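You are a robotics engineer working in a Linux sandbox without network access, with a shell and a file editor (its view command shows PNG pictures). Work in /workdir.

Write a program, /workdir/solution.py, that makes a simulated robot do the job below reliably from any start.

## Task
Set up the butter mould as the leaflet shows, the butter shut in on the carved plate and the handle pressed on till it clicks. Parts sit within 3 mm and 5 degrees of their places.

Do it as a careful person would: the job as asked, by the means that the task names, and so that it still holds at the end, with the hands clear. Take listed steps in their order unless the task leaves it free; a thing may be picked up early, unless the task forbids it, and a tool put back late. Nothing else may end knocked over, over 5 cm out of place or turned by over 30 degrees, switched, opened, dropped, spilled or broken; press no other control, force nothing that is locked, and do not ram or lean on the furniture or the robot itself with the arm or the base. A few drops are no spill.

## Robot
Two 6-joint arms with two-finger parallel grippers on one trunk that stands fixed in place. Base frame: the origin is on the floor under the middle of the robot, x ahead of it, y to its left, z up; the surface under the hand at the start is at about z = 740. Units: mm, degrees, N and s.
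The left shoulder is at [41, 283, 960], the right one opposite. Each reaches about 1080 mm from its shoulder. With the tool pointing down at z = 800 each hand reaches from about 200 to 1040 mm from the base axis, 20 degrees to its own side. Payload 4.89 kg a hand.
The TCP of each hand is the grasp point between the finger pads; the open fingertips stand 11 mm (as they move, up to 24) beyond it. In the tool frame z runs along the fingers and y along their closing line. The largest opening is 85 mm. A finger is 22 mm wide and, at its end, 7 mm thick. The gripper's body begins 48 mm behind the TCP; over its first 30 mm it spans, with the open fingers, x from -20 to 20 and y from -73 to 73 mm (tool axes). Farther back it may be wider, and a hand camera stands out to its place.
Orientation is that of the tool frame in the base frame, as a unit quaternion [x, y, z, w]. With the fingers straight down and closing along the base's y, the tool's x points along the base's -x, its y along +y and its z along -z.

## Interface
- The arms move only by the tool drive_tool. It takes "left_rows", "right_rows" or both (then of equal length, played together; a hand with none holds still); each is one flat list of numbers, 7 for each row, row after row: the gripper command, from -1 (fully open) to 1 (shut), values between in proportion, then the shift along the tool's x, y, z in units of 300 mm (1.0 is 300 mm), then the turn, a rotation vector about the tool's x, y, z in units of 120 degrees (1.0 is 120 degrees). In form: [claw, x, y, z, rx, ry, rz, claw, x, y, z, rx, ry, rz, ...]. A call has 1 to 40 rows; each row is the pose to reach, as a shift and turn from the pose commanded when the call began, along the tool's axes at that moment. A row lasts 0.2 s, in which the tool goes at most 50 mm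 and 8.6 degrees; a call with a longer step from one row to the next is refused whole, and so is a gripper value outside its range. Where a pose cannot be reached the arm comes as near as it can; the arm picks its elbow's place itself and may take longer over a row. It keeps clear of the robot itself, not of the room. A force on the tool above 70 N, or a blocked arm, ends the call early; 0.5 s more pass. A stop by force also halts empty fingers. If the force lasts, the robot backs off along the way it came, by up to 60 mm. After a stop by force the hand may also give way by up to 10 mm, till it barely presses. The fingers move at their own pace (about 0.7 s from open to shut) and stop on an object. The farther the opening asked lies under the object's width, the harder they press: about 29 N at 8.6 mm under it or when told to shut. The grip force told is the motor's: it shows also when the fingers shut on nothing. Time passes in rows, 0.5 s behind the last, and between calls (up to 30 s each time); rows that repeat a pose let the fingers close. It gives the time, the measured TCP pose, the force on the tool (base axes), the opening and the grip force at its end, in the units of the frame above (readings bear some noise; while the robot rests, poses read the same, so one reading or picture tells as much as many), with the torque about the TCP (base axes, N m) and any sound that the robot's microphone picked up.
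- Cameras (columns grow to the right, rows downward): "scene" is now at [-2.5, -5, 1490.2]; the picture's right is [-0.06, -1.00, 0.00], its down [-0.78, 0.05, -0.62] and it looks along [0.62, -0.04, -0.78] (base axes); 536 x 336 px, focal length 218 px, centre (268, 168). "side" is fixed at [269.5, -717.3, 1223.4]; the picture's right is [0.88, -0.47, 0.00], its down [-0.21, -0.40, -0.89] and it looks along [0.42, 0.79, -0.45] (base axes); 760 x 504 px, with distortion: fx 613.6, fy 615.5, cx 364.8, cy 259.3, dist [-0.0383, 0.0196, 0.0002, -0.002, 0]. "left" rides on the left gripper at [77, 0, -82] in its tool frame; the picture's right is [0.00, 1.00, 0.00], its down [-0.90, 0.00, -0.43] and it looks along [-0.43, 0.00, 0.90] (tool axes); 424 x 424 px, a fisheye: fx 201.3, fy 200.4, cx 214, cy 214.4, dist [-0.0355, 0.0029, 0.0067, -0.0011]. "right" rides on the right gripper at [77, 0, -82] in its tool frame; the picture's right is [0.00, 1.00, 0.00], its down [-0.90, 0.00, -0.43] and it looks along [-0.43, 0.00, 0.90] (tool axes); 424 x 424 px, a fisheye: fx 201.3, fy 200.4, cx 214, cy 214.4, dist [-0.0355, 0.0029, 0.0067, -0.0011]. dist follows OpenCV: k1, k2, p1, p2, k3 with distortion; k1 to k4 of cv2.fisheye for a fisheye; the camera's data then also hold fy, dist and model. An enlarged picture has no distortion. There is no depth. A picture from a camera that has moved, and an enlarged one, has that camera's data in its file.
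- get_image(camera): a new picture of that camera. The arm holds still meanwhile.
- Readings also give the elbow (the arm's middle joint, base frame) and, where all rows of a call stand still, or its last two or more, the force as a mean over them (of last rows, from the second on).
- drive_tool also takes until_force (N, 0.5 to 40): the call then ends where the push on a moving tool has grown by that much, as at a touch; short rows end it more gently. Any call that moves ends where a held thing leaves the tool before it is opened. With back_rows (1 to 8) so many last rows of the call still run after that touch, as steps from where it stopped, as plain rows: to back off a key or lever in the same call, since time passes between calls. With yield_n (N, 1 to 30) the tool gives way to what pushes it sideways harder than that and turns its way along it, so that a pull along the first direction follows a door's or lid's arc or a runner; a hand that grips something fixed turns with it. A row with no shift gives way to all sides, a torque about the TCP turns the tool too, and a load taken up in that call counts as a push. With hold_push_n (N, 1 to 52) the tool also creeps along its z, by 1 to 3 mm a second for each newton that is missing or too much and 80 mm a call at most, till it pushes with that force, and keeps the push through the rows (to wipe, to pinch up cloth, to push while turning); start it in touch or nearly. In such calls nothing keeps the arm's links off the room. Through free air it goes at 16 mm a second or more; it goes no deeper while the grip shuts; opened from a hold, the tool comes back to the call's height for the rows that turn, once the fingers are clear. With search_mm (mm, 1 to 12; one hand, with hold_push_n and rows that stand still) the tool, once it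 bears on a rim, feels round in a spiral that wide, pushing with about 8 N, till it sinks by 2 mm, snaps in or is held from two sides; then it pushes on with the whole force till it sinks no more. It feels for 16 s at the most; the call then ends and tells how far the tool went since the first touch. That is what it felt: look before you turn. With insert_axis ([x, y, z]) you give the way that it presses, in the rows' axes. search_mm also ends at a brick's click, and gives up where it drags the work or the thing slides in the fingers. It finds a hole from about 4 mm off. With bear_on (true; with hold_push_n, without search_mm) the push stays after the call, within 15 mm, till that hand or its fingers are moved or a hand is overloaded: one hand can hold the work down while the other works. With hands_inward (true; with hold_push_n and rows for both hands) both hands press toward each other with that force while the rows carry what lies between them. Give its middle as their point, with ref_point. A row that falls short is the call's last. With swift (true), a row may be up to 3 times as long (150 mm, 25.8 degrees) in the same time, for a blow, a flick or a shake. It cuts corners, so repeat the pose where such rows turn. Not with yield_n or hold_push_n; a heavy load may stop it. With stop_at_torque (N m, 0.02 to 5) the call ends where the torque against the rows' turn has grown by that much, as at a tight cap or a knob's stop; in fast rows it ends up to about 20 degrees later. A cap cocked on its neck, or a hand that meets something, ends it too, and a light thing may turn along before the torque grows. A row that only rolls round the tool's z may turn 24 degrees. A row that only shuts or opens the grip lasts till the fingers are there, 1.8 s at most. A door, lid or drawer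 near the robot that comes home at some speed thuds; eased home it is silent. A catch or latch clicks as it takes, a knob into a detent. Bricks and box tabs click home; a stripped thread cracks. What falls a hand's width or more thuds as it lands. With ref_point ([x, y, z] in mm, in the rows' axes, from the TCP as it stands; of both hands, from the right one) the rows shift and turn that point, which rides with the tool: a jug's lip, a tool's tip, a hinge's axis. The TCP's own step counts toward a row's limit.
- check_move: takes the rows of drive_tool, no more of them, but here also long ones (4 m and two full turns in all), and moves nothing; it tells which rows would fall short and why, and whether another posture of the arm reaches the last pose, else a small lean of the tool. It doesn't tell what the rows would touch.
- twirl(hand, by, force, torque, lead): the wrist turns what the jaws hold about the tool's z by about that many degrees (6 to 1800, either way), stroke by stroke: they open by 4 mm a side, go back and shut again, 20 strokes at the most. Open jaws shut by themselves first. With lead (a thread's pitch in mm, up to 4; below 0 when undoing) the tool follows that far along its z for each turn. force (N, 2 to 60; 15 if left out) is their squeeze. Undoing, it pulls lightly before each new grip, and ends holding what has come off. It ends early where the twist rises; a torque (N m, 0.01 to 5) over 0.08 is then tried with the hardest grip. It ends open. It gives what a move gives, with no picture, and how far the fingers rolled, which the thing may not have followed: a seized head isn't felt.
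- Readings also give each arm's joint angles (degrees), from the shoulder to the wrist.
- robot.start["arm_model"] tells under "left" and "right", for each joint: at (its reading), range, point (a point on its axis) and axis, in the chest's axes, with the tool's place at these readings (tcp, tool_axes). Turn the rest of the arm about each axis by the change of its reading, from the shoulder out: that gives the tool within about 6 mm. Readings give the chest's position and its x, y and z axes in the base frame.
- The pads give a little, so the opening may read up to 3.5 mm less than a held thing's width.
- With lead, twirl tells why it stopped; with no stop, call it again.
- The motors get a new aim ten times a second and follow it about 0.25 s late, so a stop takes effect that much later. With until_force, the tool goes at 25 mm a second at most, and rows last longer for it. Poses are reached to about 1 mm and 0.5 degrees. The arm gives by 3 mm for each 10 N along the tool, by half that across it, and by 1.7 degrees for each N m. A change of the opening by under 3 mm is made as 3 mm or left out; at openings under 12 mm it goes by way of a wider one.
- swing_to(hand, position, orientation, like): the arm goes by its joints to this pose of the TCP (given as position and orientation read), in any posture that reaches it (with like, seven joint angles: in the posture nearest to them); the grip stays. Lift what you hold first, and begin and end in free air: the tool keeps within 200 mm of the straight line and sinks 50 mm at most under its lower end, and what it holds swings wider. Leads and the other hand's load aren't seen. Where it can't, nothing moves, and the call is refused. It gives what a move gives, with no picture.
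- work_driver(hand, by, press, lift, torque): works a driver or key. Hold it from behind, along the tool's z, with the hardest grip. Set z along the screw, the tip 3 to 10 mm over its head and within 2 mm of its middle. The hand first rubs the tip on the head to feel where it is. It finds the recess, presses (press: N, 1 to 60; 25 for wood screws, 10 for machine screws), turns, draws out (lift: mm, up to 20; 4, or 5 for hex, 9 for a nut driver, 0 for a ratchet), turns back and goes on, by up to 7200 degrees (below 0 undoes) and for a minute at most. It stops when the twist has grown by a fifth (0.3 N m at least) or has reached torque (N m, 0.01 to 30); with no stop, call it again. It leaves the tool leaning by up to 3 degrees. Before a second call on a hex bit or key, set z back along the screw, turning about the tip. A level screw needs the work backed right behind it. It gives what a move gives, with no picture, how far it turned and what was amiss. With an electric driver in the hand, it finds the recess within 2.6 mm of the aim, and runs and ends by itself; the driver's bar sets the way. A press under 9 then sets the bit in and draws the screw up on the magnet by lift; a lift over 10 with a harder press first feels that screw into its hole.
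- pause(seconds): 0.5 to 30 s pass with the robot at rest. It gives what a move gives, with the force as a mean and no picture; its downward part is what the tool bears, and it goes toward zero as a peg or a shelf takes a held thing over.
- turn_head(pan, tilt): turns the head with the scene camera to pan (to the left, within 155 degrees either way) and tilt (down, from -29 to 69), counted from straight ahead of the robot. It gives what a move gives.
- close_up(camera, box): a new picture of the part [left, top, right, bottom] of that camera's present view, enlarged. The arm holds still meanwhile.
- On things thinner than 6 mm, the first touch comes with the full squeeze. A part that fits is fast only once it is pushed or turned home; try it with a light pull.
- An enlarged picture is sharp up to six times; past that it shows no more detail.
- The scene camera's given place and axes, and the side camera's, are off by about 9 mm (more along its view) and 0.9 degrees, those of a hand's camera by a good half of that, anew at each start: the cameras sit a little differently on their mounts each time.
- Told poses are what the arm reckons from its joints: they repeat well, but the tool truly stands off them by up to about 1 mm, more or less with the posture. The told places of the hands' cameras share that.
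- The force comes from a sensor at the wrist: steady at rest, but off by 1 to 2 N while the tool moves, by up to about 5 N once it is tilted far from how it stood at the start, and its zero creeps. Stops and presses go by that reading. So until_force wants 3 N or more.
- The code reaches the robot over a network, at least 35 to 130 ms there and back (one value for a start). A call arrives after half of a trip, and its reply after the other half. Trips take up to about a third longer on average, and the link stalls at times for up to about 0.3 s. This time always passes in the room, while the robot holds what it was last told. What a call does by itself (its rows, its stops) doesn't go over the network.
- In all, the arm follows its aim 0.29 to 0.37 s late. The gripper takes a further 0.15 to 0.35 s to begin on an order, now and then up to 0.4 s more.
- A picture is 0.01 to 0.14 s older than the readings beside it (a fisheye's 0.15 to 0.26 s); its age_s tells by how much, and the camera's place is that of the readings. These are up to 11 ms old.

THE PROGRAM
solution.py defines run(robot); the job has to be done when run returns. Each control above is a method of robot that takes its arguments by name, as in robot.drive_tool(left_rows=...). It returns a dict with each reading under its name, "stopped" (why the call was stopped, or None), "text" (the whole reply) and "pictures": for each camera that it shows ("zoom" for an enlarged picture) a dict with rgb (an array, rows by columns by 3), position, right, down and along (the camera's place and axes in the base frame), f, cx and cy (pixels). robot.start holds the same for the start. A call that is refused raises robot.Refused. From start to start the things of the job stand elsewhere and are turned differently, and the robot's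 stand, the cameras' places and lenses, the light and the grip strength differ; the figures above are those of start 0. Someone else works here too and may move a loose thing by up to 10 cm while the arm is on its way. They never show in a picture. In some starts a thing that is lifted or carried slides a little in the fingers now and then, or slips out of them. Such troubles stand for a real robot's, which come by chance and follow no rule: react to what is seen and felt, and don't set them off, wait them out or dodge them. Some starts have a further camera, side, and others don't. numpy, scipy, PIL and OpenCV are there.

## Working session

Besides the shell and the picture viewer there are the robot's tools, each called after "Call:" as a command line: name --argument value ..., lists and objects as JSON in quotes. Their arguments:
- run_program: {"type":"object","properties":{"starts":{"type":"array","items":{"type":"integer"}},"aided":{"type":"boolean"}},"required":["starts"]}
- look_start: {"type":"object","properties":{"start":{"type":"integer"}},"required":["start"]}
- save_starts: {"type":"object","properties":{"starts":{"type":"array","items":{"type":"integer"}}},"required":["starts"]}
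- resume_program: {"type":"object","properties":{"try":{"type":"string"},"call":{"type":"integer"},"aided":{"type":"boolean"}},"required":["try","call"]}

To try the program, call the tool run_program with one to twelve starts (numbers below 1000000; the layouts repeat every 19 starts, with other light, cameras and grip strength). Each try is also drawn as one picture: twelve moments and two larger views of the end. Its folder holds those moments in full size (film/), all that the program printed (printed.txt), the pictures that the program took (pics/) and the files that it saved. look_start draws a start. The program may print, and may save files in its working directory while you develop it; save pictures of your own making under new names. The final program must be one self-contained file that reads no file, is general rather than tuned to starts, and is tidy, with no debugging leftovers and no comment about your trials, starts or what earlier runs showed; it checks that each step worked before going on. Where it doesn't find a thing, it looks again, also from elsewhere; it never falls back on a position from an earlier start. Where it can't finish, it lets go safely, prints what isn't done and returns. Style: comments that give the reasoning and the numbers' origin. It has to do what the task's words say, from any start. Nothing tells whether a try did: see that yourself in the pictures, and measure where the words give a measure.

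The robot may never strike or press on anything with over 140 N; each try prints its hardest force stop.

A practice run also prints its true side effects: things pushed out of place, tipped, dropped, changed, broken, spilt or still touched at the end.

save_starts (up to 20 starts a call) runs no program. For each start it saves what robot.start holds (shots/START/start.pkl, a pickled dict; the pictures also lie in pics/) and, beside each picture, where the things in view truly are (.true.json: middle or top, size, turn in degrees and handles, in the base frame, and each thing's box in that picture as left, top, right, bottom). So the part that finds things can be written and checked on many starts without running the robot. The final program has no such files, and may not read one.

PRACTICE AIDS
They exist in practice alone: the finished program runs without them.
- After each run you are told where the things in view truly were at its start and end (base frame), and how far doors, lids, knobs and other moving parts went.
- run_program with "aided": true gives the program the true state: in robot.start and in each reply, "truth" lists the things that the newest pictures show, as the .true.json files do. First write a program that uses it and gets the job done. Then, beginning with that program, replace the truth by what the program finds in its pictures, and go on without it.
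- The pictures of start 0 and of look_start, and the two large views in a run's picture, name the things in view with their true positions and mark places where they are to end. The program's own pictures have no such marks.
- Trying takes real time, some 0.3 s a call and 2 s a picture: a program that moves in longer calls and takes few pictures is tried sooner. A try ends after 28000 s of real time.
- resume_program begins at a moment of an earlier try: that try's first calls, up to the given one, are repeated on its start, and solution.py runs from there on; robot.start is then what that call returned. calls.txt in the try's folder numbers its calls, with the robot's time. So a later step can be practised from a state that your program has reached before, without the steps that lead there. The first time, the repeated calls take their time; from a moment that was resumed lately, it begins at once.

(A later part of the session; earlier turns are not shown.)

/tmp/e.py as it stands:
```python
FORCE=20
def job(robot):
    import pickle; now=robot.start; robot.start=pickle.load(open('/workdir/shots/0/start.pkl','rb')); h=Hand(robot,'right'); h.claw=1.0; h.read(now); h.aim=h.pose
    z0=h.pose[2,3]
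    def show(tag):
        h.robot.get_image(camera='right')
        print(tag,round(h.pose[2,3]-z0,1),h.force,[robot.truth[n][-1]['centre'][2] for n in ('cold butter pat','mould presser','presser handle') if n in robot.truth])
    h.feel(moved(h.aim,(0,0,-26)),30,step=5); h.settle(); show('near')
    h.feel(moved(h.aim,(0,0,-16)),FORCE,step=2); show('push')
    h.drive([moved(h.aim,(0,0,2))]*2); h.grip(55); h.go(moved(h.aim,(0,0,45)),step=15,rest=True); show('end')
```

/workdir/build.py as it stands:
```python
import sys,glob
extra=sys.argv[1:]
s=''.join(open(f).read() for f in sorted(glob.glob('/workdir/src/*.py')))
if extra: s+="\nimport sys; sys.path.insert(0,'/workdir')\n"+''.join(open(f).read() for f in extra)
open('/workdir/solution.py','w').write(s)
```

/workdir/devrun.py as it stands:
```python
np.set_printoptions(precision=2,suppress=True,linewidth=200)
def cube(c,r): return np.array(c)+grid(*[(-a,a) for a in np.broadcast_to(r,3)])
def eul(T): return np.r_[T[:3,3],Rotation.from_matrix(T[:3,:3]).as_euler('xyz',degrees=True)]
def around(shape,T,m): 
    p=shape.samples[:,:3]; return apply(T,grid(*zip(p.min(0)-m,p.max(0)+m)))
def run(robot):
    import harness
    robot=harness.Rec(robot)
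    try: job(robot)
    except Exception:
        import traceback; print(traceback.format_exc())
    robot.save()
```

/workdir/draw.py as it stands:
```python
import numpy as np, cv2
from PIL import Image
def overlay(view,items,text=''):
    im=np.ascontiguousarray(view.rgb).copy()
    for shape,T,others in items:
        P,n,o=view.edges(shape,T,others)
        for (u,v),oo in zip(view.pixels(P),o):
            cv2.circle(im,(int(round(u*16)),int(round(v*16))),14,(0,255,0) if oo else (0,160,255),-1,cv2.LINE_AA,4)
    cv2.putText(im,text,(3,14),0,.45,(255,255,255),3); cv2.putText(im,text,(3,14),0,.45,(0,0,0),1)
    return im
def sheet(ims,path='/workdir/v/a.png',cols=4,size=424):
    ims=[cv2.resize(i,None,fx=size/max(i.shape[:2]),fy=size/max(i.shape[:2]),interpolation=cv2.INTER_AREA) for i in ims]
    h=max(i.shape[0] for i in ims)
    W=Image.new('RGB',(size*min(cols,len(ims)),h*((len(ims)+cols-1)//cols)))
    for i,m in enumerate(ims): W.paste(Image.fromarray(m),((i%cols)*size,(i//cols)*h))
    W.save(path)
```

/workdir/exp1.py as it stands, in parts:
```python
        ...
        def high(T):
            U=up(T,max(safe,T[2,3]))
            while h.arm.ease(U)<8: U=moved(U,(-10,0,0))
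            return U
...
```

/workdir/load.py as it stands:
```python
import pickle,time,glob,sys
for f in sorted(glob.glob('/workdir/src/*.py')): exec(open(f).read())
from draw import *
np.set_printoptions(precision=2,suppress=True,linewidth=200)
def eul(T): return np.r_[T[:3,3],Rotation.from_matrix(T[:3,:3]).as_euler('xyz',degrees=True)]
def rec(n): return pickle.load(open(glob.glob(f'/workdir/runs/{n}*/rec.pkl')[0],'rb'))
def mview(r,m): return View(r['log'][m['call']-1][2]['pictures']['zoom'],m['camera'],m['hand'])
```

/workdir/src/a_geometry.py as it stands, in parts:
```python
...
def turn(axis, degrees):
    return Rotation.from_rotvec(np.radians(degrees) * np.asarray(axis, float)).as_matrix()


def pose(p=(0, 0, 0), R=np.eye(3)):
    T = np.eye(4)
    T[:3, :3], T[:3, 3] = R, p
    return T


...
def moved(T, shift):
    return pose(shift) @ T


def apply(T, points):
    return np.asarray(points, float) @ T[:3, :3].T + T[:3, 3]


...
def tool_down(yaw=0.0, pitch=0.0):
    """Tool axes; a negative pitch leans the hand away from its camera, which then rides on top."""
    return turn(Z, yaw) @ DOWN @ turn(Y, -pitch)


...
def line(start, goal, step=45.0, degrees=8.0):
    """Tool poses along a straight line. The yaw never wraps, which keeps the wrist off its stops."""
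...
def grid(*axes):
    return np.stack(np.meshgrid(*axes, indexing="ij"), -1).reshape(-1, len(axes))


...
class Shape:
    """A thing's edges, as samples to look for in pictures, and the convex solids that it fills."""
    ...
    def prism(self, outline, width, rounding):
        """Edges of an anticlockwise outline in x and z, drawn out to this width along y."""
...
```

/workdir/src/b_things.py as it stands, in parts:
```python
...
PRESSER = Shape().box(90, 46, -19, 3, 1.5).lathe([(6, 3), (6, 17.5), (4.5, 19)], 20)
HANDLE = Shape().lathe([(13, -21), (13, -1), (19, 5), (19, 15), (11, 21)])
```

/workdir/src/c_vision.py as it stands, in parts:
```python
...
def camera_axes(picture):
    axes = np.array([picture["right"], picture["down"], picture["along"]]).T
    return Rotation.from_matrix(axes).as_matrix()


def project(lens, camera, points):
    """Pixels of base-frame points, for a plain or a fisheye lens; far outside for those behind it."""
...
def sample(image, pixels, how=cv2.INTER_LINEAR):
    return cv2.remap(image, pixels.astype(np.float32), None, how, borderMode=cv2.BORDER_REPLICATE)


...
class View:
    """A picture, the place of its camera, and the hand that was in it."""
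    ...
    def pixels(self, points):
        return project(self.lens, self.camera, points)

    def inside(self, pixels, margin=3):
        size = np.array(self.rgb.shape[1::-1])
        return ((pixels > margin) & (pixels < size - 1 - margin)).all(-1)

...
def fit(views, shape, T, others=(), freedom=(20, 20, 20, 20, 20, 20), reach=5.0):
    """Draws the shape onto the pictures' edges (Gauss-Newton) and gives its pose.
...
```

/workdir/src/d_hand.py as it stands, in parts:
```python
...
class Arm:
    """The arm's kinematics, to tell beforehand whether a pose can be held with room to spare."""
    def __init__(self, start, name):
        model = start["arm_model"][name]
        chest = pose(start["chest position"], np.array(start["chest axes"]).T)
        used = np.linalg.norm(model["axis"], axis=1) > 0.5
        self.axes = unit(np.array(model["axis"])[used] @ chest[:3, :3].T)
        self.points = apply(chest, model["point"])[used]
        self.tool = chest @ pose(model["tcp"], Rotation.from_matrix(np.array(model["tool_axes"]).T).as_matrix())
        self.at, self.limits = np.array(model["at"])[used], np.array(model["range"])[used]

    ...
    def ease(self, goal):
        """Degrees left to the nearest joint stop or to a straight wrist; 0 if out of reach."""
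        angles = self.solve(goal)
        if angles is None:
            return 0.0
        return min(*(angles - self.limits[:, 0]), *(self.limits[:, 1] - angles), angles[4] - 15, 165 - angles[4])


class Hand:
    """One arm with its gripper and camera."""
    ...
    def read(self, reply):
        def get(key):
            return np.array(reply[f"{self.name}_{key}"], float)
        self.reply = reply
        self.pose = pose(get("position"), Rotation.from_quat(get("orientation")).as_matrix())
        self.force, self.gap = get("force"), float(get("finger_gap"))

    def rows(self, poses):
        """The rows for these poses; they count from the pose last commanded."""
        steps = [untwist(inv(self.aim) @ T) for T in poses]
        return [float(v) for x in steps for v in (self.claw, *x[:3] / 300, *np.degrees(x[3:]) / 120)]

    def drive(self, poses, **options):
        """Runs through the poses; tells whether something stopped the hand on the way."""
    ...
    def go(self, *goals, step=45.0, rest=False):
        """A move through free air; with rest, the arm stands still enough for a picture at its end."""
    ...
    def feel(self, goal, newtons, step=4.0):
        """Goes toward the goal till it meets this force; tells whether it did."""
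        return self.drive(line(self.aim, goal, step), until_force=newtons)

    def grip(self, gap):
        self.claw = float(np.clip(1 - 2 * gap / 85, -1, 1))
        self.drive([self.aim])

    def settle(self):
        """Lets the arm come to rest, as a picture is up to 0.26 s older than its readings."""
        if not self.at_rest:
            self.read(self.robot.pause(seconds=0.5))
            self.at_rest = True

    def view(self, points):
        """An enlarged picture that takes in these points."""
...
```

Call:
resume_program --try "runs/012_start0" --call 158 --aided true

```text
start 0: the program ran to its end; ended at 288 s after 9 calls; force stops 0; side effects: none; picture: runs/014_start0/film.png
truly, at the start (base frame, mm): carved plate middle [576.0, -236.0, 761.0], turned -107.0 degrees; long mould side middle [545.0, 150.0, 786.0], turned -90.0 degrees; short mould end middle [670.0, 150.0, 780.0], turned -90.0 degrees; long mould side middle [605.0, 150.0, 786.0], turned -90.0 degrees; short mould end middle [730.0, 150.0, 780.0], turned -90.0 degrees; cold butter pat middle [447.0, -267.0, 757.0], turned -90.0 degrees; mould presser middle [728.0, -9.0, 771.0], turned -129.0 degrees; presser handle middle [693.0, -252.0, 773.0], turned -82.0 degrees; grooved marble slab middle [585.0, -50.0, 765.0], turned -90.0 degrees; butter board middle [635.0, -50.0, 752.0], turned -90.0 degrees
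truly, at the end (base frame, mm): carved plate middle [628.0, -247.0, 761.0], turned -108.0 degrees; long mould side middle [556.0, -50.0, 800.0], turned -90.0 degrees; short mould end middle [585.0, -102.0, 806.0], turned 180.0 degrees; long mould side middle [614.0, -50.0, 800.0], turned -90.0 degrees; short mould end middle [585.0, 1.0, 806.0], turned 180.0 degrees; mould presser middle [585.0, -50.0, 829.0], turned -89.0 degrees; presser handle middle [585.0, -50.0, 853.0], turned -81.0 degrees; grooved marble slab middle [585.0, -50.0, 765.0], turned -90.0 degrees; butter board middle [635.0, -50.0, 752.0], turned -90.0 degrees; butter mould leaflet middle [954.0, -79.0, 873.0], turned -86.0 degrees; pastry board middle [630.0, -50.0, 534.0], turned -90.0 degrees
near -26.3 [0.5 0.4 0.7] [831.0, 858.0]
   [4] heard: snap | stopped in row 8 (right hand): the force on the tool changed by as much as was asked; the commanded pose now lies on the row's line, as far along as the tool got
push -32.0 [0.  0.4 4.9] [829.0, 853.0]
end 13.3 [0.3 0.6 0.1] [829.0, 853.0]
```

```bash
cd /workdir
cat > exp4.py <<'E'
def job(robot):
    import pickle; now=robot.start; robot.start=pickle.load(open('/workdir/runs/012_start0/rec.pkl','rb'))['start']; h=Hand(robot,'right'); h.claw=1.0; h.read(now); h.aim=h.pose
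    h.mount=h.told_mount@pose((-1.73,1.9,-2.21),Rotation.from_euler('xyz',(.8,.38,.23),degrees=True).as_matrix())
    z0=h.pose[2,3]; P=pose((585,-50,831),turn(Z,90))
    def show(tag):
        f=h.force; z=h.pose[2,3]-z0
        v=h.view(around(PRESSER,P,12)); T=fit([v],PRESSER,P,[(HANDLE.solids,moved(P,(0,0,25)))],(.5,.5,4,1,1,2),3)
        print(tag,round(z,1),f,h.force,eul(T)[2].round(2),[robot.truth[n][-1]['centre'][2] for n in ('mould presser','presser handle') if n in robot.truth])
    h.feel(moved(h.aim,(0,0,-26)),30,step=5); h.settle(); show('near')
    PUSH
    show('push')
    h.drive([moved(h.aim,(0,0,3))]*2); h.grip(55); h.settle(); show('open'); h.go(moved(h.aim,(0,0,45)),step=15,rest=True)
E
sed 's/PUSH/h.drive([moved(h.aim,(0,0,-14))]*2+[moved(h.aim,(0,0,-3))]*3)/' exp4.py > /tmp/e.py; python3 build.py devrun.py /tmp/e.py
```

```text
(no output)
```

Call:
resume_program --try "runs/012_start0" --call 158 --aided true

```text
start 0: the program ran to its end; ended at 291 s after 11 calls; force stops 0; side effects: none; picture: runs/015_start0/film.png
truly, at the start (base frame, mm): carved plate middle [576.0, -236.0, 761.0], turned -107.0 degrees; long mould side middle [545.0, 150.0, 786.0], turned -90.0 degrees; short mould end middle [670.0, 150.0, 780.0], turned -90.0 degrees; long mould side middle [605.0, 150.0, 786.0], turned -90.0 degrees; short mould end middle [730.0, 150.0, 780.0], turned -90.0 degrees; cold butter pat middle [447.0, -267.0, 757.0], turned -90.0 degrees; mould presser middle [728.0, -9.0, 771.0], turned -129.0 degrees; presser handle middle [693.0, -252.0, 773.0], turned -82.0 degrees; grooved marble slab middle [585.0, -50.0, 765.0], turned -90.0 degrees; butter board middle [635.0, -50.0, 752.0], turned -90.0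 degrees
truly, at the end (base frame, mm): carved plate middle [628.0, -247.0, 761.0], turned -108.0 degrees; long mould side middle [556.0, -50.0, 800.0], turned -90.0 degrees; short mould end middle [585.0, -102.0, 806.0], turned 180.0 degrees; long mould side middle [614.0, -50.0, 800.0], turned -90.0 degrees; short mould end middle [585.0, 1.0, 806.0], turned 180.0 degrees; mould presser middle [585.0, -50.0, 830.0], turned -89.0 degrees; presser handle middle [585.0, -51.0, 855.0], turned -79.0 degrees; grooved marble slab middle [585.0, -50.0, 765.0], turned -90.0 degrees; butter board middle [635.0, -50.0, 752.0], turned -90.0 degrees; butter mould leaflet middle [954.0, -79.0, 873.0], turned -86.0 degrees; pastry board middle [630.0, -50.0, 534.0], turned -90.0 degrees
near -25.6 [0.  1.1 0.8] [0.  1.1 0.8] 831.02 [831.0, 859.0]
push -29.2 [0.6 0.5 0.1] [0.3 0.6 0.3] 829.75 [830.0, 856.0]
open -26.0 [0.6 0.7 0.2] [0.6 0.7 0.2] 828.75 [830.0, 855.0]
```

```bash
cd /workdir && sed 's/PUSH/h.drive([moved(h.aim,(0,0,-22))]*2+[moved(h.aim,(0,0,-3))]*3)/' exp4.py > /tmp/e.py; python3 build.py devrun.py /tmp/e.py
```

```text
(no output)
```

Call:
resume_program --try "runs/012_start0" --call 158 --aided true

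```text
start 0: the program ran to its end; ended at 290 s after 11 calls; force stops 0; side effects: none; picture: runs/016_start0/film.png
truly, at the start (base frame, mm): carved plate middle [576.0, -236.0, 761.0], turned -107.0 degrees; long mould side middle [545.0, 150.0, 786.0], turned -90.0 degrees; short mould end middle [670.0, 150.0, 780.0], turned -90.0 degrees; long mould side middle [605.0, 150.0, 786.0], turned -90.0 degrees; short mould end middle [730.0, 150.0, 780.0], turned -90.0 degrees; cold butter pat middle [447.0, -267.0, 757.0], turned -90.0 degrees; mould presser middle [728.0, -9.0, 771.0], turned -129.0 degrees; presser handle middle [693.0, -252.0, 773.0], turned -82.0 degrees; grooved marble slab middle [585.0, -50.0, 765.0], turned -90.0 degrees; butter board middle [635.0, -50.0, 752.0], turned -90.0 degrees
truly, at the end (base frame, mm): carved plate middle [628.0, -247.0, 761.0], turned -108.0 degrees; long mould side middle [556.0, -50.0, 800.0], turned -90.0 degrees; short mould end middle [585.0, -101.0, 806.0], turned -180.0 degrees; long mould side middle [614.0, -50.0, 800.0], turned -90.0 degrees; short mould end middle [585.0, 1.0, 806.0], turned -180.0 degrees; mould presser middle [585.0, -50.0, 831.0], turned -91.0 degrees; presser handle middle [585.0, -50.0, 855.0], turned -81.0 degrees; grooved marble slab middle [585.0, -50.0, 765.0], turned -90.0 degrees; butter board middle [635.0, -50.0, 752.0], turned -90.0 degrees; butter mould leaflet middle [954.0, -79.0, 873.0], turned -86.0 degrees; pastry board middle [630.0, -50.0, 534.0], turned -90.0 degrees
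near -26.2 [0.4 0.7 0.3] [0.4 0.7 0.3] 830.94 [831.0, 858.0]
   [4] heard: snap
push -29.4 [ 0.1  0.5 -0.3] [ 0.3  0.2 -0.5] 830.69 [838.0, 862.0]
open -26.5 [0.3 0.9 0.6] [0.3 0.9 0.6] 830.09 [831.0, 855.0]
```

```bash
cd /workdir && python3 - <<'E'
s=open('exp4.py').read().replace('PUSH',"""for n in (12,14,15,16,17,18,19,20,22):
        h.drive([h.aim]*6,hold_push_n=n); t=h.reply['text']; show('hold %d'%n)
        if 'snap' in t: break""")
open('/tmp/e.py','w').write(s)
E
python3 build.py devrun.py /tmp/e.py
```

```text
(no output)
```

Call:
resume_program --try "runs/012_start0" --call 158 --aided true

```text
start 0: the program ran to its end; ended at 308 s after 27 calls; force stops 0; side effects: mould butter broken; picture: runs/017_start0/film.png
truly, at the start (base frame, mm): carved plate middle [576.0, -236.0, 761.0], turned -107.0 degrees; long mould side middle [545.0, 150.0, 786.0], turned -90.0 degrees; short mould end middle [670.0, 150.0, 780.0], turned -90.0 degrees; long mould side middle [605.0, 150.0, 786.0], turned -90.0 degrees; short mould end middle [730.0, 150.0, 780.0], turned -90.0 degrees; cold butter pat middle [447.0, -267.0, 757.0], turned -90.0 degrees; mould presser middle [728.0, -9.0, 771.0], turned -129.0 degrees; presser handle middle [693.0, -252.0, 773.0], turned -82.0 degrees; grooved marble slab middle [585.0, -50.0, 765.0], turned -90.0 degrees; butter board middle [635.0, -50.0, 752.0], turned -90.0 degrees
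truly, at the end (base frame, mm): carved plate middle [628.0, -247.0, 761.0], turned -108.0 degrees; long mould side middle [556.0, -50.0, 800.0], turned -90.0 degrees; short mould end middle [585.0, -102.0, 806.0], turned 180.0 degrees; long mould side middle [614.0, -50.0, 800.0], turned -90.0 degrees; short mould end middle [585.0, 1.0, 806.0], turned 180.0 degrees; mould presser middle [586.0, -50.0, 827.0], turned -90.0 degrees; presser handle middle [586.0, -50.0, 851.0], turned -81.0 degrees; grooved marble slab middle [585.0, -50.0, 765.0], turned -90.0 degrees; butter board middle [635.0, -50.0, 752.0], turned -90.0 degrees; butter mould leaflet middle [954.0, -79.0, 873.0], turned -86.0 degrees; pastry board middle [630.0, -50.0, 534.0], turned -90.0 degrees
near -26.3 [0.6 0.3 0.3] [0.6 0.3 0.3] 830.91 [831.0, 858.0]
hold 12 -30.7 [-1.   0.4 11.2] [-1.   0.4 11.8] 827.37 [828.0, 854.0]
hold 14 -31.2 [-0.9  2.1 13.1] [-0.7  1.8 13. ] 827.73 [828.0, 853.0]
hold 15 -31.7 [ 0.6  0.5 13.8] [-0.9  2.1 13.9] 827.34 [827.0, 852.0]
hold 16 -33.1 [ 0.5  1.6 15.6] [ 0.3  1.5 15.2] 827.04 [826.0, 851.0]
hold 17 -33.7 [-0.1 -0.2 15.9] [ 0.   0.1 15.9] 829.71 [825.0, 851.0]
   [19] heard: snap
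hold 18 -33.8 [-1.1 -0.7 20.4] [-1.2 -0.4 20.4] 826.75 [827.0, 851.0]
push -33.6 [-1.2 -0.4 20.4] [-1.2 -0.4 20.4] 826.83 [827.0, 851.0]
open -33.4 [0.3 0.6 0.7] [0.3 0.6 0.7] 827.36 [827.0, 851.0]
```

```bash
cd /workdir
python3 - <<'E'
import json,glob,numpy as np
for s in range(19):
    d={}
    for f in glob.glob(f'shots/{s}/pics/*.true.json'):
        j=json.load(open(f)); j=j if isinstance(j,list) else j.get('things',j)
        for t in j: d[t['name']]=t
    S=np.array(d['grooved marble slab']['centre'])
    o=f'{s:2d} slab {S[:2].astype(int)}'
    for n in ('carved plate','cold butter pat','mould presser','presser handle','butter mould leaflet'):
        t=d.get(n)
        if t: c=(np.array(t['centre'])-S).astype(int); o+=f" |{n.split()[-1][:4]} {c[0]},{c[1]} y{int(t['yaw'])}"+(f" t{t['tilt']}" if t.get('tilt') else '')
    print(o)
print(d['butter mould leaflet']); print(sorted(d))
E
ls runs/004_start0/ pics | head -30
```

```text
 0 slab [585 -50] |plat -9,-186 y-107 |pat -138,-217 y-90 |pres 143,41 y-129 |hand 108,-202 y-82
 1 slab [685 -50] |plat -132,139 y39 t4 |pat -29,-281 y-169 |pres 144,35 y-40 |hand -226,6 y108 t75
 2 slab [785  50] |plat -89,-184 y168 |pat 49,-142 y14 |pres 166,-265 y180 |hand 110,-37 y-144
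 3 slab [785 -50] |plat -24,-249 y-34 |pat -147,-110 y104 |pres 162,-218 y120 |hand 178,-123 y47
 4 slab [735 100] |plat 19,-150 y12 |pat -127,-207 y-74 t24 |pres 122,-78 y-90 |hand 214,105 y-137
 5 slab [735 100] |plat -77,-215 y96 |pat 213,-232 y89 t28 |pres 119,-135 y-106 |hand 120,31 y-27
 6 slab [685  50] |plat -78,-276 y-52 |pat 30,-185 y-90 |pres 148,-90 y-98 |hand 144,0 y12
 7 slab [635 -50] |plat 114,28 y99 |pat -143,-159 y94 |pres -75,-277 y50 |hand 30,-185 y-34 |leaf 384,-76 y-92
 8 slab [685 -50] |plat -83,-205 y137 |pat 143,-54 y53 |pres 136,81 y-166 |hand 223,-174 y-104 t76
 9 slab [635  50] |plat -124,-113 y45 t14 |pat -67,-219 y-173 |pres 129,-268 y68 |hand -24,-139 y-31
10 slab [585  50] |plat -49,-267 y23 |pat 52,-205 y-79 |pres -129,-123 y-66 t11 |hand 192,-225 y6
11 slab [635  50] |plat -41,-282 y-18 |pat 95,-150 y170 |pres 123,-264 y28 |hand 191,-97 y-34
12 slab [685  50] |plat -54,-231 y66 |pat 46,-188 y12 |pres 168,-206 y-29 |hand -113,132 y-140
13 slab [785   0] |plat 131,-208 y125 |pat 3,-168 y-152 |pres 136,22 y-109 |hand -237,-165 y-104 t76
14 slab [685   0] |plat -126,-248 y-117 t5 |pat 28,-164 y60 |pres 117,2 y78 |hand 272,-132 y144 t180
15 slab [585 -50] |plat -78,-266 y46 |pat 32,-247 y52 |pres -32,-144 y-164 |hand 178,-103 y-117
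16 slab [785 -50] |plat 192,-172 y81 |pat 71,-167 y-34 |pres -57,-194 y7 |hand 43,-273 y119
17 slab [635 -50] |plat -124,-136 y114 t5 |pat -4,-143 y178 |pres 189,-116 y12 |hand 220,123 y174
18 slab [735 100] |plat -33,-269 y-101 |pat -151,-170 y-149 |pres 130,-207 y-73 |hand -164,-3 y-31 t180
pics:

runs/004_start0/:
calls.txt
film
film.png
out.pkl
pics
printed.txt
solution.pyTraceback (most recent call last):
  File "<stdin>", line 13, in <module>
KeyError: 'butter mould leaflet'
```

```bash
cd /workdir && python3 - <<'E'
exec(open('load.py').read())
r=rec('011')
ims=[mview(r,m).rgb for m in r['marks'] if m['tag']=='survey']
print([i.shape for i in ims])
ims.append(np.array(Image.open('start0/pics/000_side.png').convert('RGB'))); ims.append(np.array(Image.open('start0/pics/000_left.png').convert('RGB')))
sheet(ims,cols=4,size=380)
E
```

```text
[(424, 424, 3), (424, 424, 3), (424, 424, 3), (424, 424, 3), (424, 424, 3), (424, 424, 3)]
```

View /workdir/v/a.png

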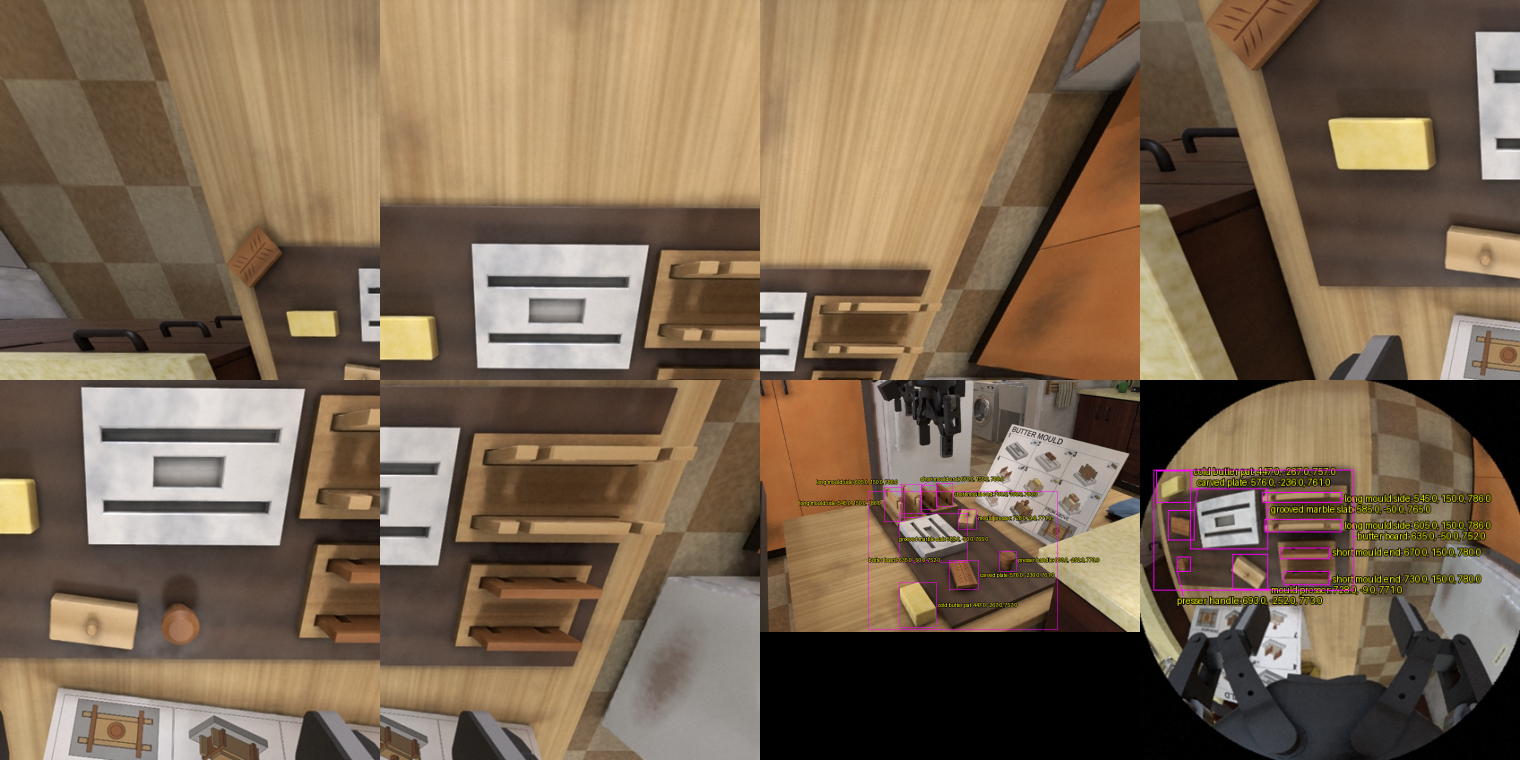

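```bash
cd /workdir && cat > /tmp/e.py <<'E'
def job(robot):
    L,R=Hand(robot,'left'),Hand(robot,'right')
    print(R.arm.limits.tolist(), R.arm.points.round().tolist())
    first=True
    for h,y,z,yaw,pitch in ((R,-222,785,0,0),(R,-222,785,90,0),(R,-222,785,-90,0),(R,-222,850,0,0),(R,-130,795,0,0),(L,20,790,0,0),(L,20,900,0,0),(L,20,790,0,20),(R,-150,800,0,-55),(R,-150,800,170,-55),(R,-150,800,-90,-55),(R,-150,800,90,-55)):
        xs=np.arange(600,1200,5); mine=[x for x in xs if h.arm.ease(pose((x,y,z),tool_down(yaw,pitch)))>0]
        lo,hi=600,1200
        while hi-lo>5:
            m=(lo+hi)//2; T=pose((m,y,z),tool_down(yaw,pitch)); ps=line(h.aim,T,200,40)
            if yaw>140: ps=ps[:]
            r=robot.check_move(**{h.name+'_rows':h.rows([T])})
            t=r['text']
            if first: print([k for k in r], t[:600]); first=m<900 
            bad='short' in t and 'no row' not in t.lower()
            lo,hi=(lo,m) if bad else (m,hi)
        print(h.name,y,z,yaw,pitch,'mine',max(mine+[0]),'robot',lo,t[:150].replace('\n',' '))
E
python3 build.py devrun.py /tmp/e.py
```

```text
(no output)
```

Call:
run_program --starts '[0]' --aided true

```text
start 0: the program ran to its end; ended at 17 s after 84 calls; force stops 0; side effects: none; picture: runs/018_start0/film.png
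truly, at the start (base frame, mm): carved plate middle [576.0, -236.0, 761.0], turned -107.0 degrees; long mould side middle [545.0, 150.0, 786.0], turned -90.0 degrees; short mould end middle [670.0, 150.0, 780.0], turned -90.0 degrees; long mould side middle [605.0, 150.0, 786.0], turned -90.0 degrees; short mould end middle [730.0, 150.0, 780.0], turned -90.0 degrees; cold butter pat middle [447.0, -267.0, 757.0], turned -90.0 degrees; mould presser middle [728.0, -9.0, 771.0], turned -129.0 degrees; presser handle middle [693.0, -252.0, 773.0], turned -82.0 degrees; grooved marble slab middle [585.0, -50.0, 765.0], turned -90.0 degrees; butter board middle [635.0, -50.0, 752.0], turned -90.0 degrees
truly, at the end (base frame, mm): carved plate middle [576.0, -236.0, 761.0], turned -107.0 degrees; long mould side middle [545.0, 150.0, 786.0], turned -90.0 degrees; short mould end middle [670.0, 150.0, 780.0], turned -90.0 degrees; long mould side middle [605.0, 150.0, 786.0], turned -90.0 degrees; short mould end middle [730.0, 150.0, 780.0], turned -90.0 degrees; cold butter pat middle [447.0, -267.0, 757.0], turned -90.0 degrees; mould presser middle [728.0, -9.0, 771.0], turned -129.0 degrees; presser handle middle [693.0, -252.0, 773.0], turned -82.0 degrees; grooved marble slab middle [585.0, -50.0, 765.0], turned -90.0 degrees; butter board middle [635.0, -50.0, 752.0], turned -90.0 degrees
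[[-170.0, 170.0], [-95.0, 112.0], [2.0, 164.0], [-66.0, 273.0], [-170.0, 170.0], [-175.0, 175.0]] [[60.0, -420.0, 960.0], [39.0, -284.0, 960.0], [56.0, -414.0, 1385.0], [437.0, -357.0, 1314.0], [418.0, -231.0, 1314.0], [517.0, -216.0, 1214.0]]
['stopped', 'text', 'every row is in reach', 'truth', 'pictures'] every row is in reach
right -222 785 0 0 mine 960 robot 965 right hand would fall short: row 1 (row 1: joint 3 at its end (1 is at the shoulder); short by 8.0 mm and 0.0 degrees; no clear posture reaches the la
right -222 785 90 0 mine 960 robot 965 right hand would fall short: row 1 (row 1: joint 3 at its end (1 is at the shoulder); short by 8.0 mm and 1.0 degrees; no clear posture reaches the la
right -222 785 -90 0 mine 960 robot 965 right hand would fall short: row 1 (row 1: joint 3 at its end (1 is at the shoulder); short by 8.0 mm and 1.0 degrees; no clear posture reaches the la
right -222 850 0 0 mine 950 robot 956 right hand would fall short: row 1 (row 1: joint 3 at its end (1 is at the shoulder); short by 6.0 mm and 0.0 degrees; no clear posture reaches the la
right -130 795 0 0 mine 935 robot 937 right hand would fall short: row 1 (row 1: joint 3 at its end (1 is at the shoulder); short by 4.0 mm and 0.0 degrees; no clear posture reaches the la
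left 20 790 0 0 mine 890 robot 895 every row is in reach
left 20 900 0 0 mine 870 robot 876 every row is in reach
left 20 790 0 20 mine 970 robot 975 left hand would fall short: row 1 (row 1: joint 3 at its end (1 is at the shoulder); short by 7.0 mm and 0.0 degrees; no clear posture reaches the las
right -150 800 0 -55 mine 700 robot 702 right hand would fall short: row 1 (row 1: joint 3 at its end (1 is at the shoulder); short by 4.0 mm and 1.0 degrees; no clear posture reaches the la
right -150 800 170 -55 mine 1080 robot 1082 every row is in reach
right -150 800 -90 -55 mine 980 robot 984 right hand would fall short: row 1 (row 1: joint 3 at its end (1 is at the shoulder); short by 7.0 mm and 1.0 degrees; no clear posture reaches the la
right -150 800 90 -55 mine 845 robot 847 every row is in reach
```

```bash
cd /workdir
python3 - <<'E'
exec(open('load.py').read())
import json
ims=[]
for s in (0,2,5,8,13,14,16,17):
    st=pickle.load(open(f'shots/{s}/start.pkl','rb')); p=st['pictures']['scene']
    j=json.load(open(glob.glob(f'shots/{s}/pics/*scene.true.json')[0])); j=j if isinstance(j,list) else j.get('things',j)
    S=np.array([t for t in j if 'slab' in t['name']][0]['centre'])
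    g=grid(np.arange(600,-400,-2.5),np.arange(500,-800,-2.5),[900-S[2]])+S
    px=project(p,pose(p['position'],camera_axes(p)),g).reshape(400,520,2)
    im=sample(p['rgb'],px).copy()
    for y in (-300,-400,-500): cv2.line(im,(int((500-y)/2.5),0),(int((500-y)/2.5),400),(255,0,0),1)
    for x in (0,200): cv2.line(im,(0,int((600-x)/2.5)),(520,int((600-x)/2.5)),(0,0,255),1)
    cv2.putText(im,str(s),(5,20),0,.7,(255,255,0),2); ims.append(im)
sheet(ims,cols=4,size=400)
E
```

```text
(no output)
```

View /workdir/v/a.png

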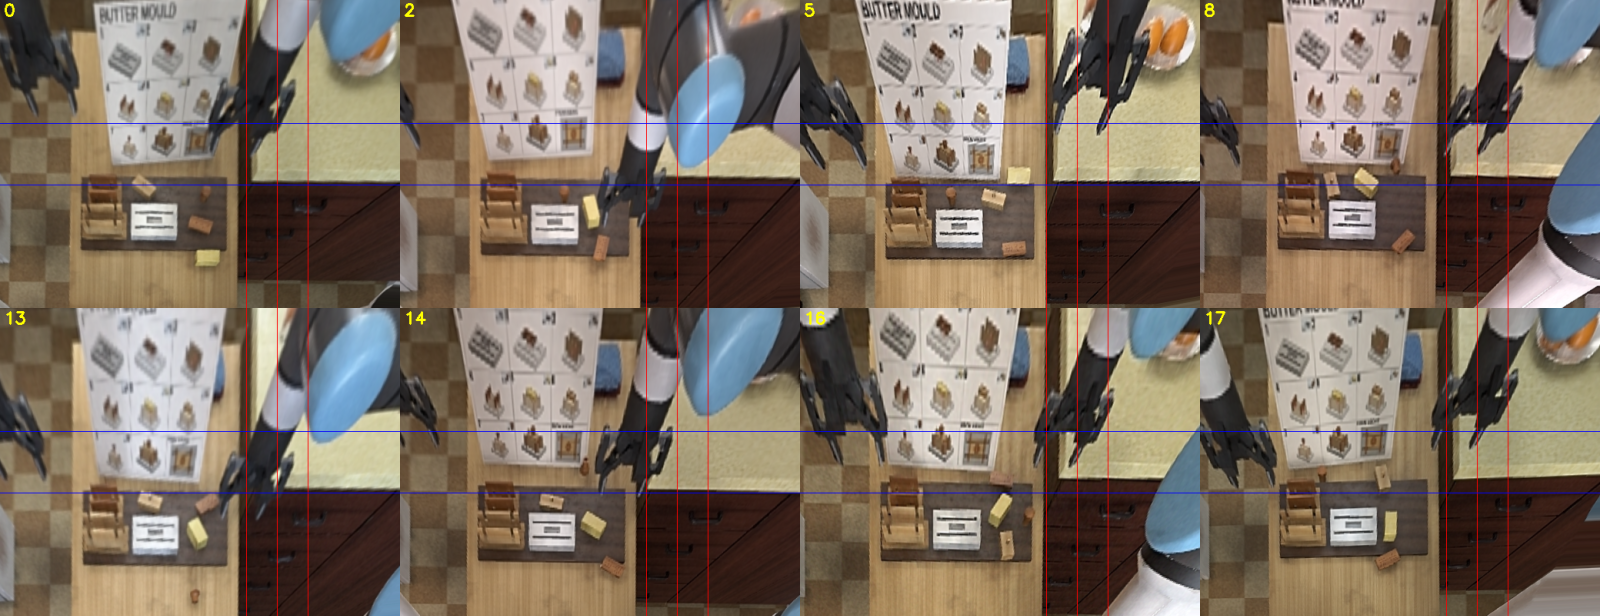

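```bash
cd /workdir && python3 - <<'E'
exec(open('load.py').read())
ims=[]
r=rec('011'); S=np.array([685,50,0.])
V=[mview(r,m) for m in r['marks'] if m['tag']=='survey']
st=r['start']
def sv(n): p=st['pictures'][n]; return View(p,pose(p['position'],camera_axes(p)))
for z in (860,900):
  for v in (V[0],V[3],sv('right'),sv('scene')):
    g=grid(np.arange(300,-200,-1.25),np.arange(-150,-650,-1.25),[z])+S
    px=v.pixels(g).reshape(400,400,2)
    im=sample(v.rgb,px)*v.inside(px)[...,None].astype(np.uint8)
    for y in (-300,-400,-500): cv2.line(im,(int((-150-y)/1.25),0),(int((-150-y)/1.25),400),(255,0,0),1)
    for x in (0,100,200): cv2.line(im,(0,int((300-x)/1.25)),(520,int((300-x)/1.25)),(0,0,255),1)
    cv2.putText(im,str(z)+' '+str((v.eye-S).astype(int)),(5,20),0,.6,(255,255,0),2); ims.append(im)
sheet(ims,cols=4,size=330)
E
```

```text
(no output)
```

View /workdir/v/a.png

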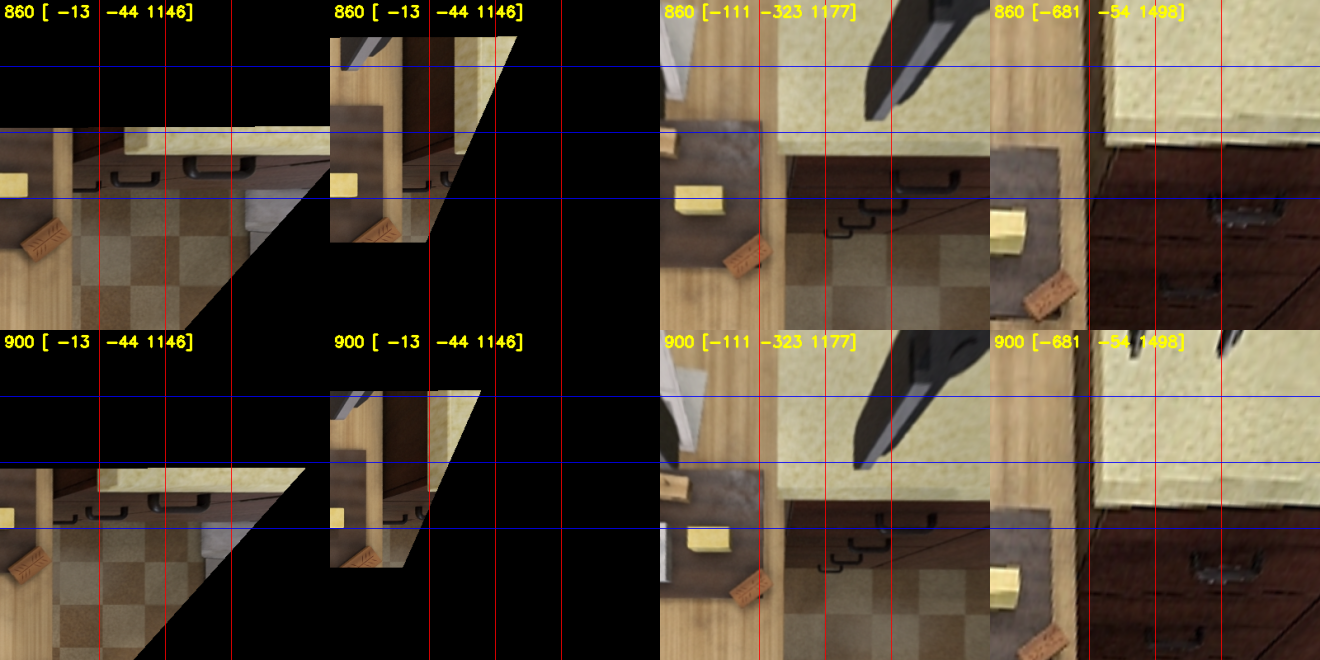

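```bash
cd /workdir
python3 - <<'E'
exec(open('load.py').read())
st=pickle.load(open('shots/0/start.pkl','rb'))
def sv(n):
    p=dict(st['pictures'][n]); k=3; p['rgb']=cv2.resize(p['rgb'],None,fx=k,fy=k,interpolation=cv2.INTER_CUBIC); p['f']*=k; p['fy']=p.get('fy',p['f']/k)*k; p['cx']=p['cx']*k+1; p['cy']=p['cy']*k+1
    return View(p,pose(p['position'],camera_axes(p)))
L=Shape().prism([(-96,-132),(-94,-133),(97,131),(95,132)],420,0)
T=pose((954,-79,873),turn(Z,4))
ims=[]
for n in ('scene','side','left','right'):
    v=sv(n); im=overlay(v,[(L,T,())]); px=v.pixels(apply(T,L.samples[:,:3])); lo=np.maximum(px.min(0)-60,0).astype(int); hi=(px.max(0)+60).astype(int)
    ims.append(im[lo[1]:hi[1],lo[0]:hi[0]])
sheet(ims,cols=4,size=400)
E
```

```text
(no output)
```

View /workdir/v/a.png

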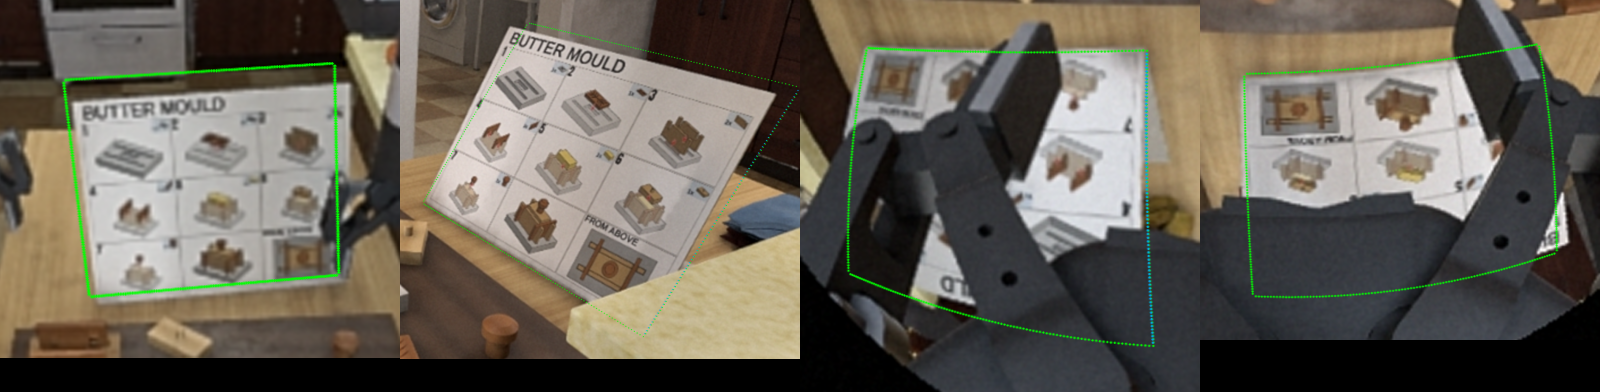

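```bash
cd /workdir
python3 - <<'E'
s=open('exp4.py').read().replace('PUSH',"""h.grip(55); h.go(moved(h.aim,(0,0,32)),step=15); h.grip(0)
    h.feel(moved(h.aim,(0,0,-16)),3,step=2); h.settle(); print('touch',h.force,h.pose[2,3]-24,h.aim[2,3]-h.pose[2,3]); A=h.pose; h.aim=h.aim
    for d in (11,13,15,17,19,22):
        h.drive([moved(A,(0,0,-d))]*2+[moved(A,(0,0,1))]*3); t=h.reply['text']; show('jab %d'%d)
        if 'snap' in t: break
    h.go(moved(h.aim,(0,0,15)),step=15,rest=True)""")
open('/tmp/e.py','w').write(s)
E
python3 build.py devrun.py /tmp/e.py
```

```text
(no output)
```

Call:
resume_program --try "runs/012_start0" --call 158 --aided true

```text
start 0: the program ran to its end; ended at 307 s after 24 calls; force stops 0; side effects: none; picture: runs/019_start0/film.png
truly, at the start (base frame, mm): carved plate middle [576.0, -236.0, 761.0], turned -107.0 degrees; long mould side middle [545.0, 150.0, 786.0], turned -90.0 degrees; short mould end middle [670.0, 150.0, 780.0], turned -90.0 degrees; long mould side middle [605.0, 150.0, 786.0], turned -90.0 degrees; short mould end middle [730.0, 150.0, 780.0], turned -90.0 degrees; cold butter pat middle [447.0, -267.0, 757.0], turned -90.0 degrees; mould presser middle [728.0, -9.0, 771.0], turned -129.0 degrees; presser handle middle [693.0, -252.0, 773.0], turned -82.0 degrees; grooved marble slab middle [585.0, -50.0, 765.0], turned -90.0 degrees; butter board middle [635.0, -50.0, 752.0], turned -90.0 degrees
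truly, at the end (base frame, mm): carved plate middle [628.0, -247.0, 761.0], turned -108.0 degrees; long mould side middle [555.0, -50.0, 800.0], turned -90.0 degrees; short mould end middle [584.0, -102.0, 806.0], turned 180.0 degrees; long mould side middle [614.0, -50.0, 800.0], turned -90.0 degrees; short mould end middle [585.0, 1.0, 806.0], turned 180.0 degrees; mould presser middle [584.0, -49.0, 829.0], turned -90.0 degrees; presser handle middle [584.0, -49.0, 853.0], turned -81.0 degrees; grooved marble slab middle [585.0, -50.0, 765.0], turned -90.0 degrees; butter board middle [635.0, -50.0, 752.0], turned -90.0 degrees; butter mould leaflet middle [954.0, -79.0, 873.0], turned -86.0 degrees; pastry board middle [630.0, -50.0, 534.0], turned -90.0 degrees
near -26.1 [0.5 0.7 0.4] [0.5 0.7 0.4] 830.96 [831.0, 858.0]
   [7] stopped in row 8 (right hand): the force on the tool changed by as much as was asked; the commanded pose now lies on the row's line, as far along as the tool got
touch [0.7 1.1 2.1] 877.4 -0.39999999999997726
jab 11 -4.6 [0.2 0.9 0.2] [0.3 0.8 0.4] 829.09 [830.0, 856.0]
jab 13 -4.7 [ 0.5  0.6 -0.1] [0.6 0.6 0.2] 829.78 [829.0, 855.0]
   [15] heard: snap
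jab 15 -5.0 [0.6 0.6 0. ] [0.3 0.4 0. ] 828.05 [829.0, 853.0]
push 9.9 [ 0.2  0.5 -0.1] [ 0.2  0.5 -0.1] 827.73 [829.0, 853.0]
open 12.8 [0.5 0.6 0. ] [0.5 0.6 0. ] 829.06 [829.0, 853.0]
```

```bash
cd /workdir && sed -i 's/for d in (11,13,15,17,19,22)/for d in (18,21)/' /tmp/e.py && python3 build.py devrun.py /tmp/e.py
```

```text
(no output)
```

Call:
resume_program --try "runs/012_start0" --call 158 --aided true

```text
start 0: the program ran to its end; ended at 302 s after 18 calls; force stops 0; side effects: none; picture: runs/020_start0/film.png
truly, at the start (base frame, mm): carved plate middle [576.0, -236.0, 761.0], turned -107.0 degrees; long mould side middle [545.0, 150.0, 786.0], turned -90.0 degrees; short mould end middle [670.0, 150.0, 780.0], turned -90.0 degrees; long mould side middle [605.0, 150.0, 786.0], turned -90.0 degrees; short mould end middle [730.0, 150.0, 780.0], turned -90.0 degrees; cold butter pat middle [447.0, -267.0, 757.0], turned -90.0 degrees; mould presser middle [728.0, -9.0, 771.0], turned -129.0 degrees; presser handle middle [693.0, -252.0, 773.0], turned -82.0 degrees; grooved marble slab middle [585.0, -50.0, 765.0], turned -90.0 degrees; butter board middle [635.0, -50.0, 752.0], turned -90.0 degrees
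truly, at the end (base frame, mm): carved plate middle [628.0, -247.0, 761.0], turned -108.0 degrees; long mould side middle [556.0, -50.0, 800.0], turned -90.0 degrees; short mould end middle [585.0, -102.0, 806.0], turned 180.0 degrees; long mould side middle [614.0, -50.0, 800.0], turned -90.0 degrees; short mould end middle [585.0, 1.0, 806.0], turned 180.0 degrees; mould presser middle [584.0, -50.0, 831.0], turned -90.0 degrees; presser handle middle [584.0, -50.0, 855.0], turned -80.0 degrees; grooved marble slab middle [585.0, -50.0, 765.0], turned -90.0 degrees; butter board middle [635.0, -50.0, 752.0], turned -90.0 degrees; butter mould leaflet middle [954.0, -79.0, 873.0], turned -86.0 degrees; pastry board middle [630.0, -50.0, 534.0], turned -90.0 degrees
near -25.7 [0.2 0.8 0.6] [0.2 0.8 0.6] 830.93 [831.0, 859.0]
   [7] stopped in row 8 (right hand): the force on the tool changed by as much as was asked; the commanded pose now lies on the row's line, as far along as the tool got
touch [0.2 0.8 1.8] 876.7 -0.40000000000009095
   [9] heard: snap
jab 18 -5.7 [0.6 0.6 0.3] [0.4 0.8 0. ] 830.26 [831.0, 855.0]
push 9.1 [0.8 0.6 0. ] [0.8 0.6 0. ] 829.18 [831.0, 855.0]
open 12.2 [ 0.1  1.1 -0.4] [ 0.1  1.1 -0.4] 829.17 [831.0, 855.0]
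```

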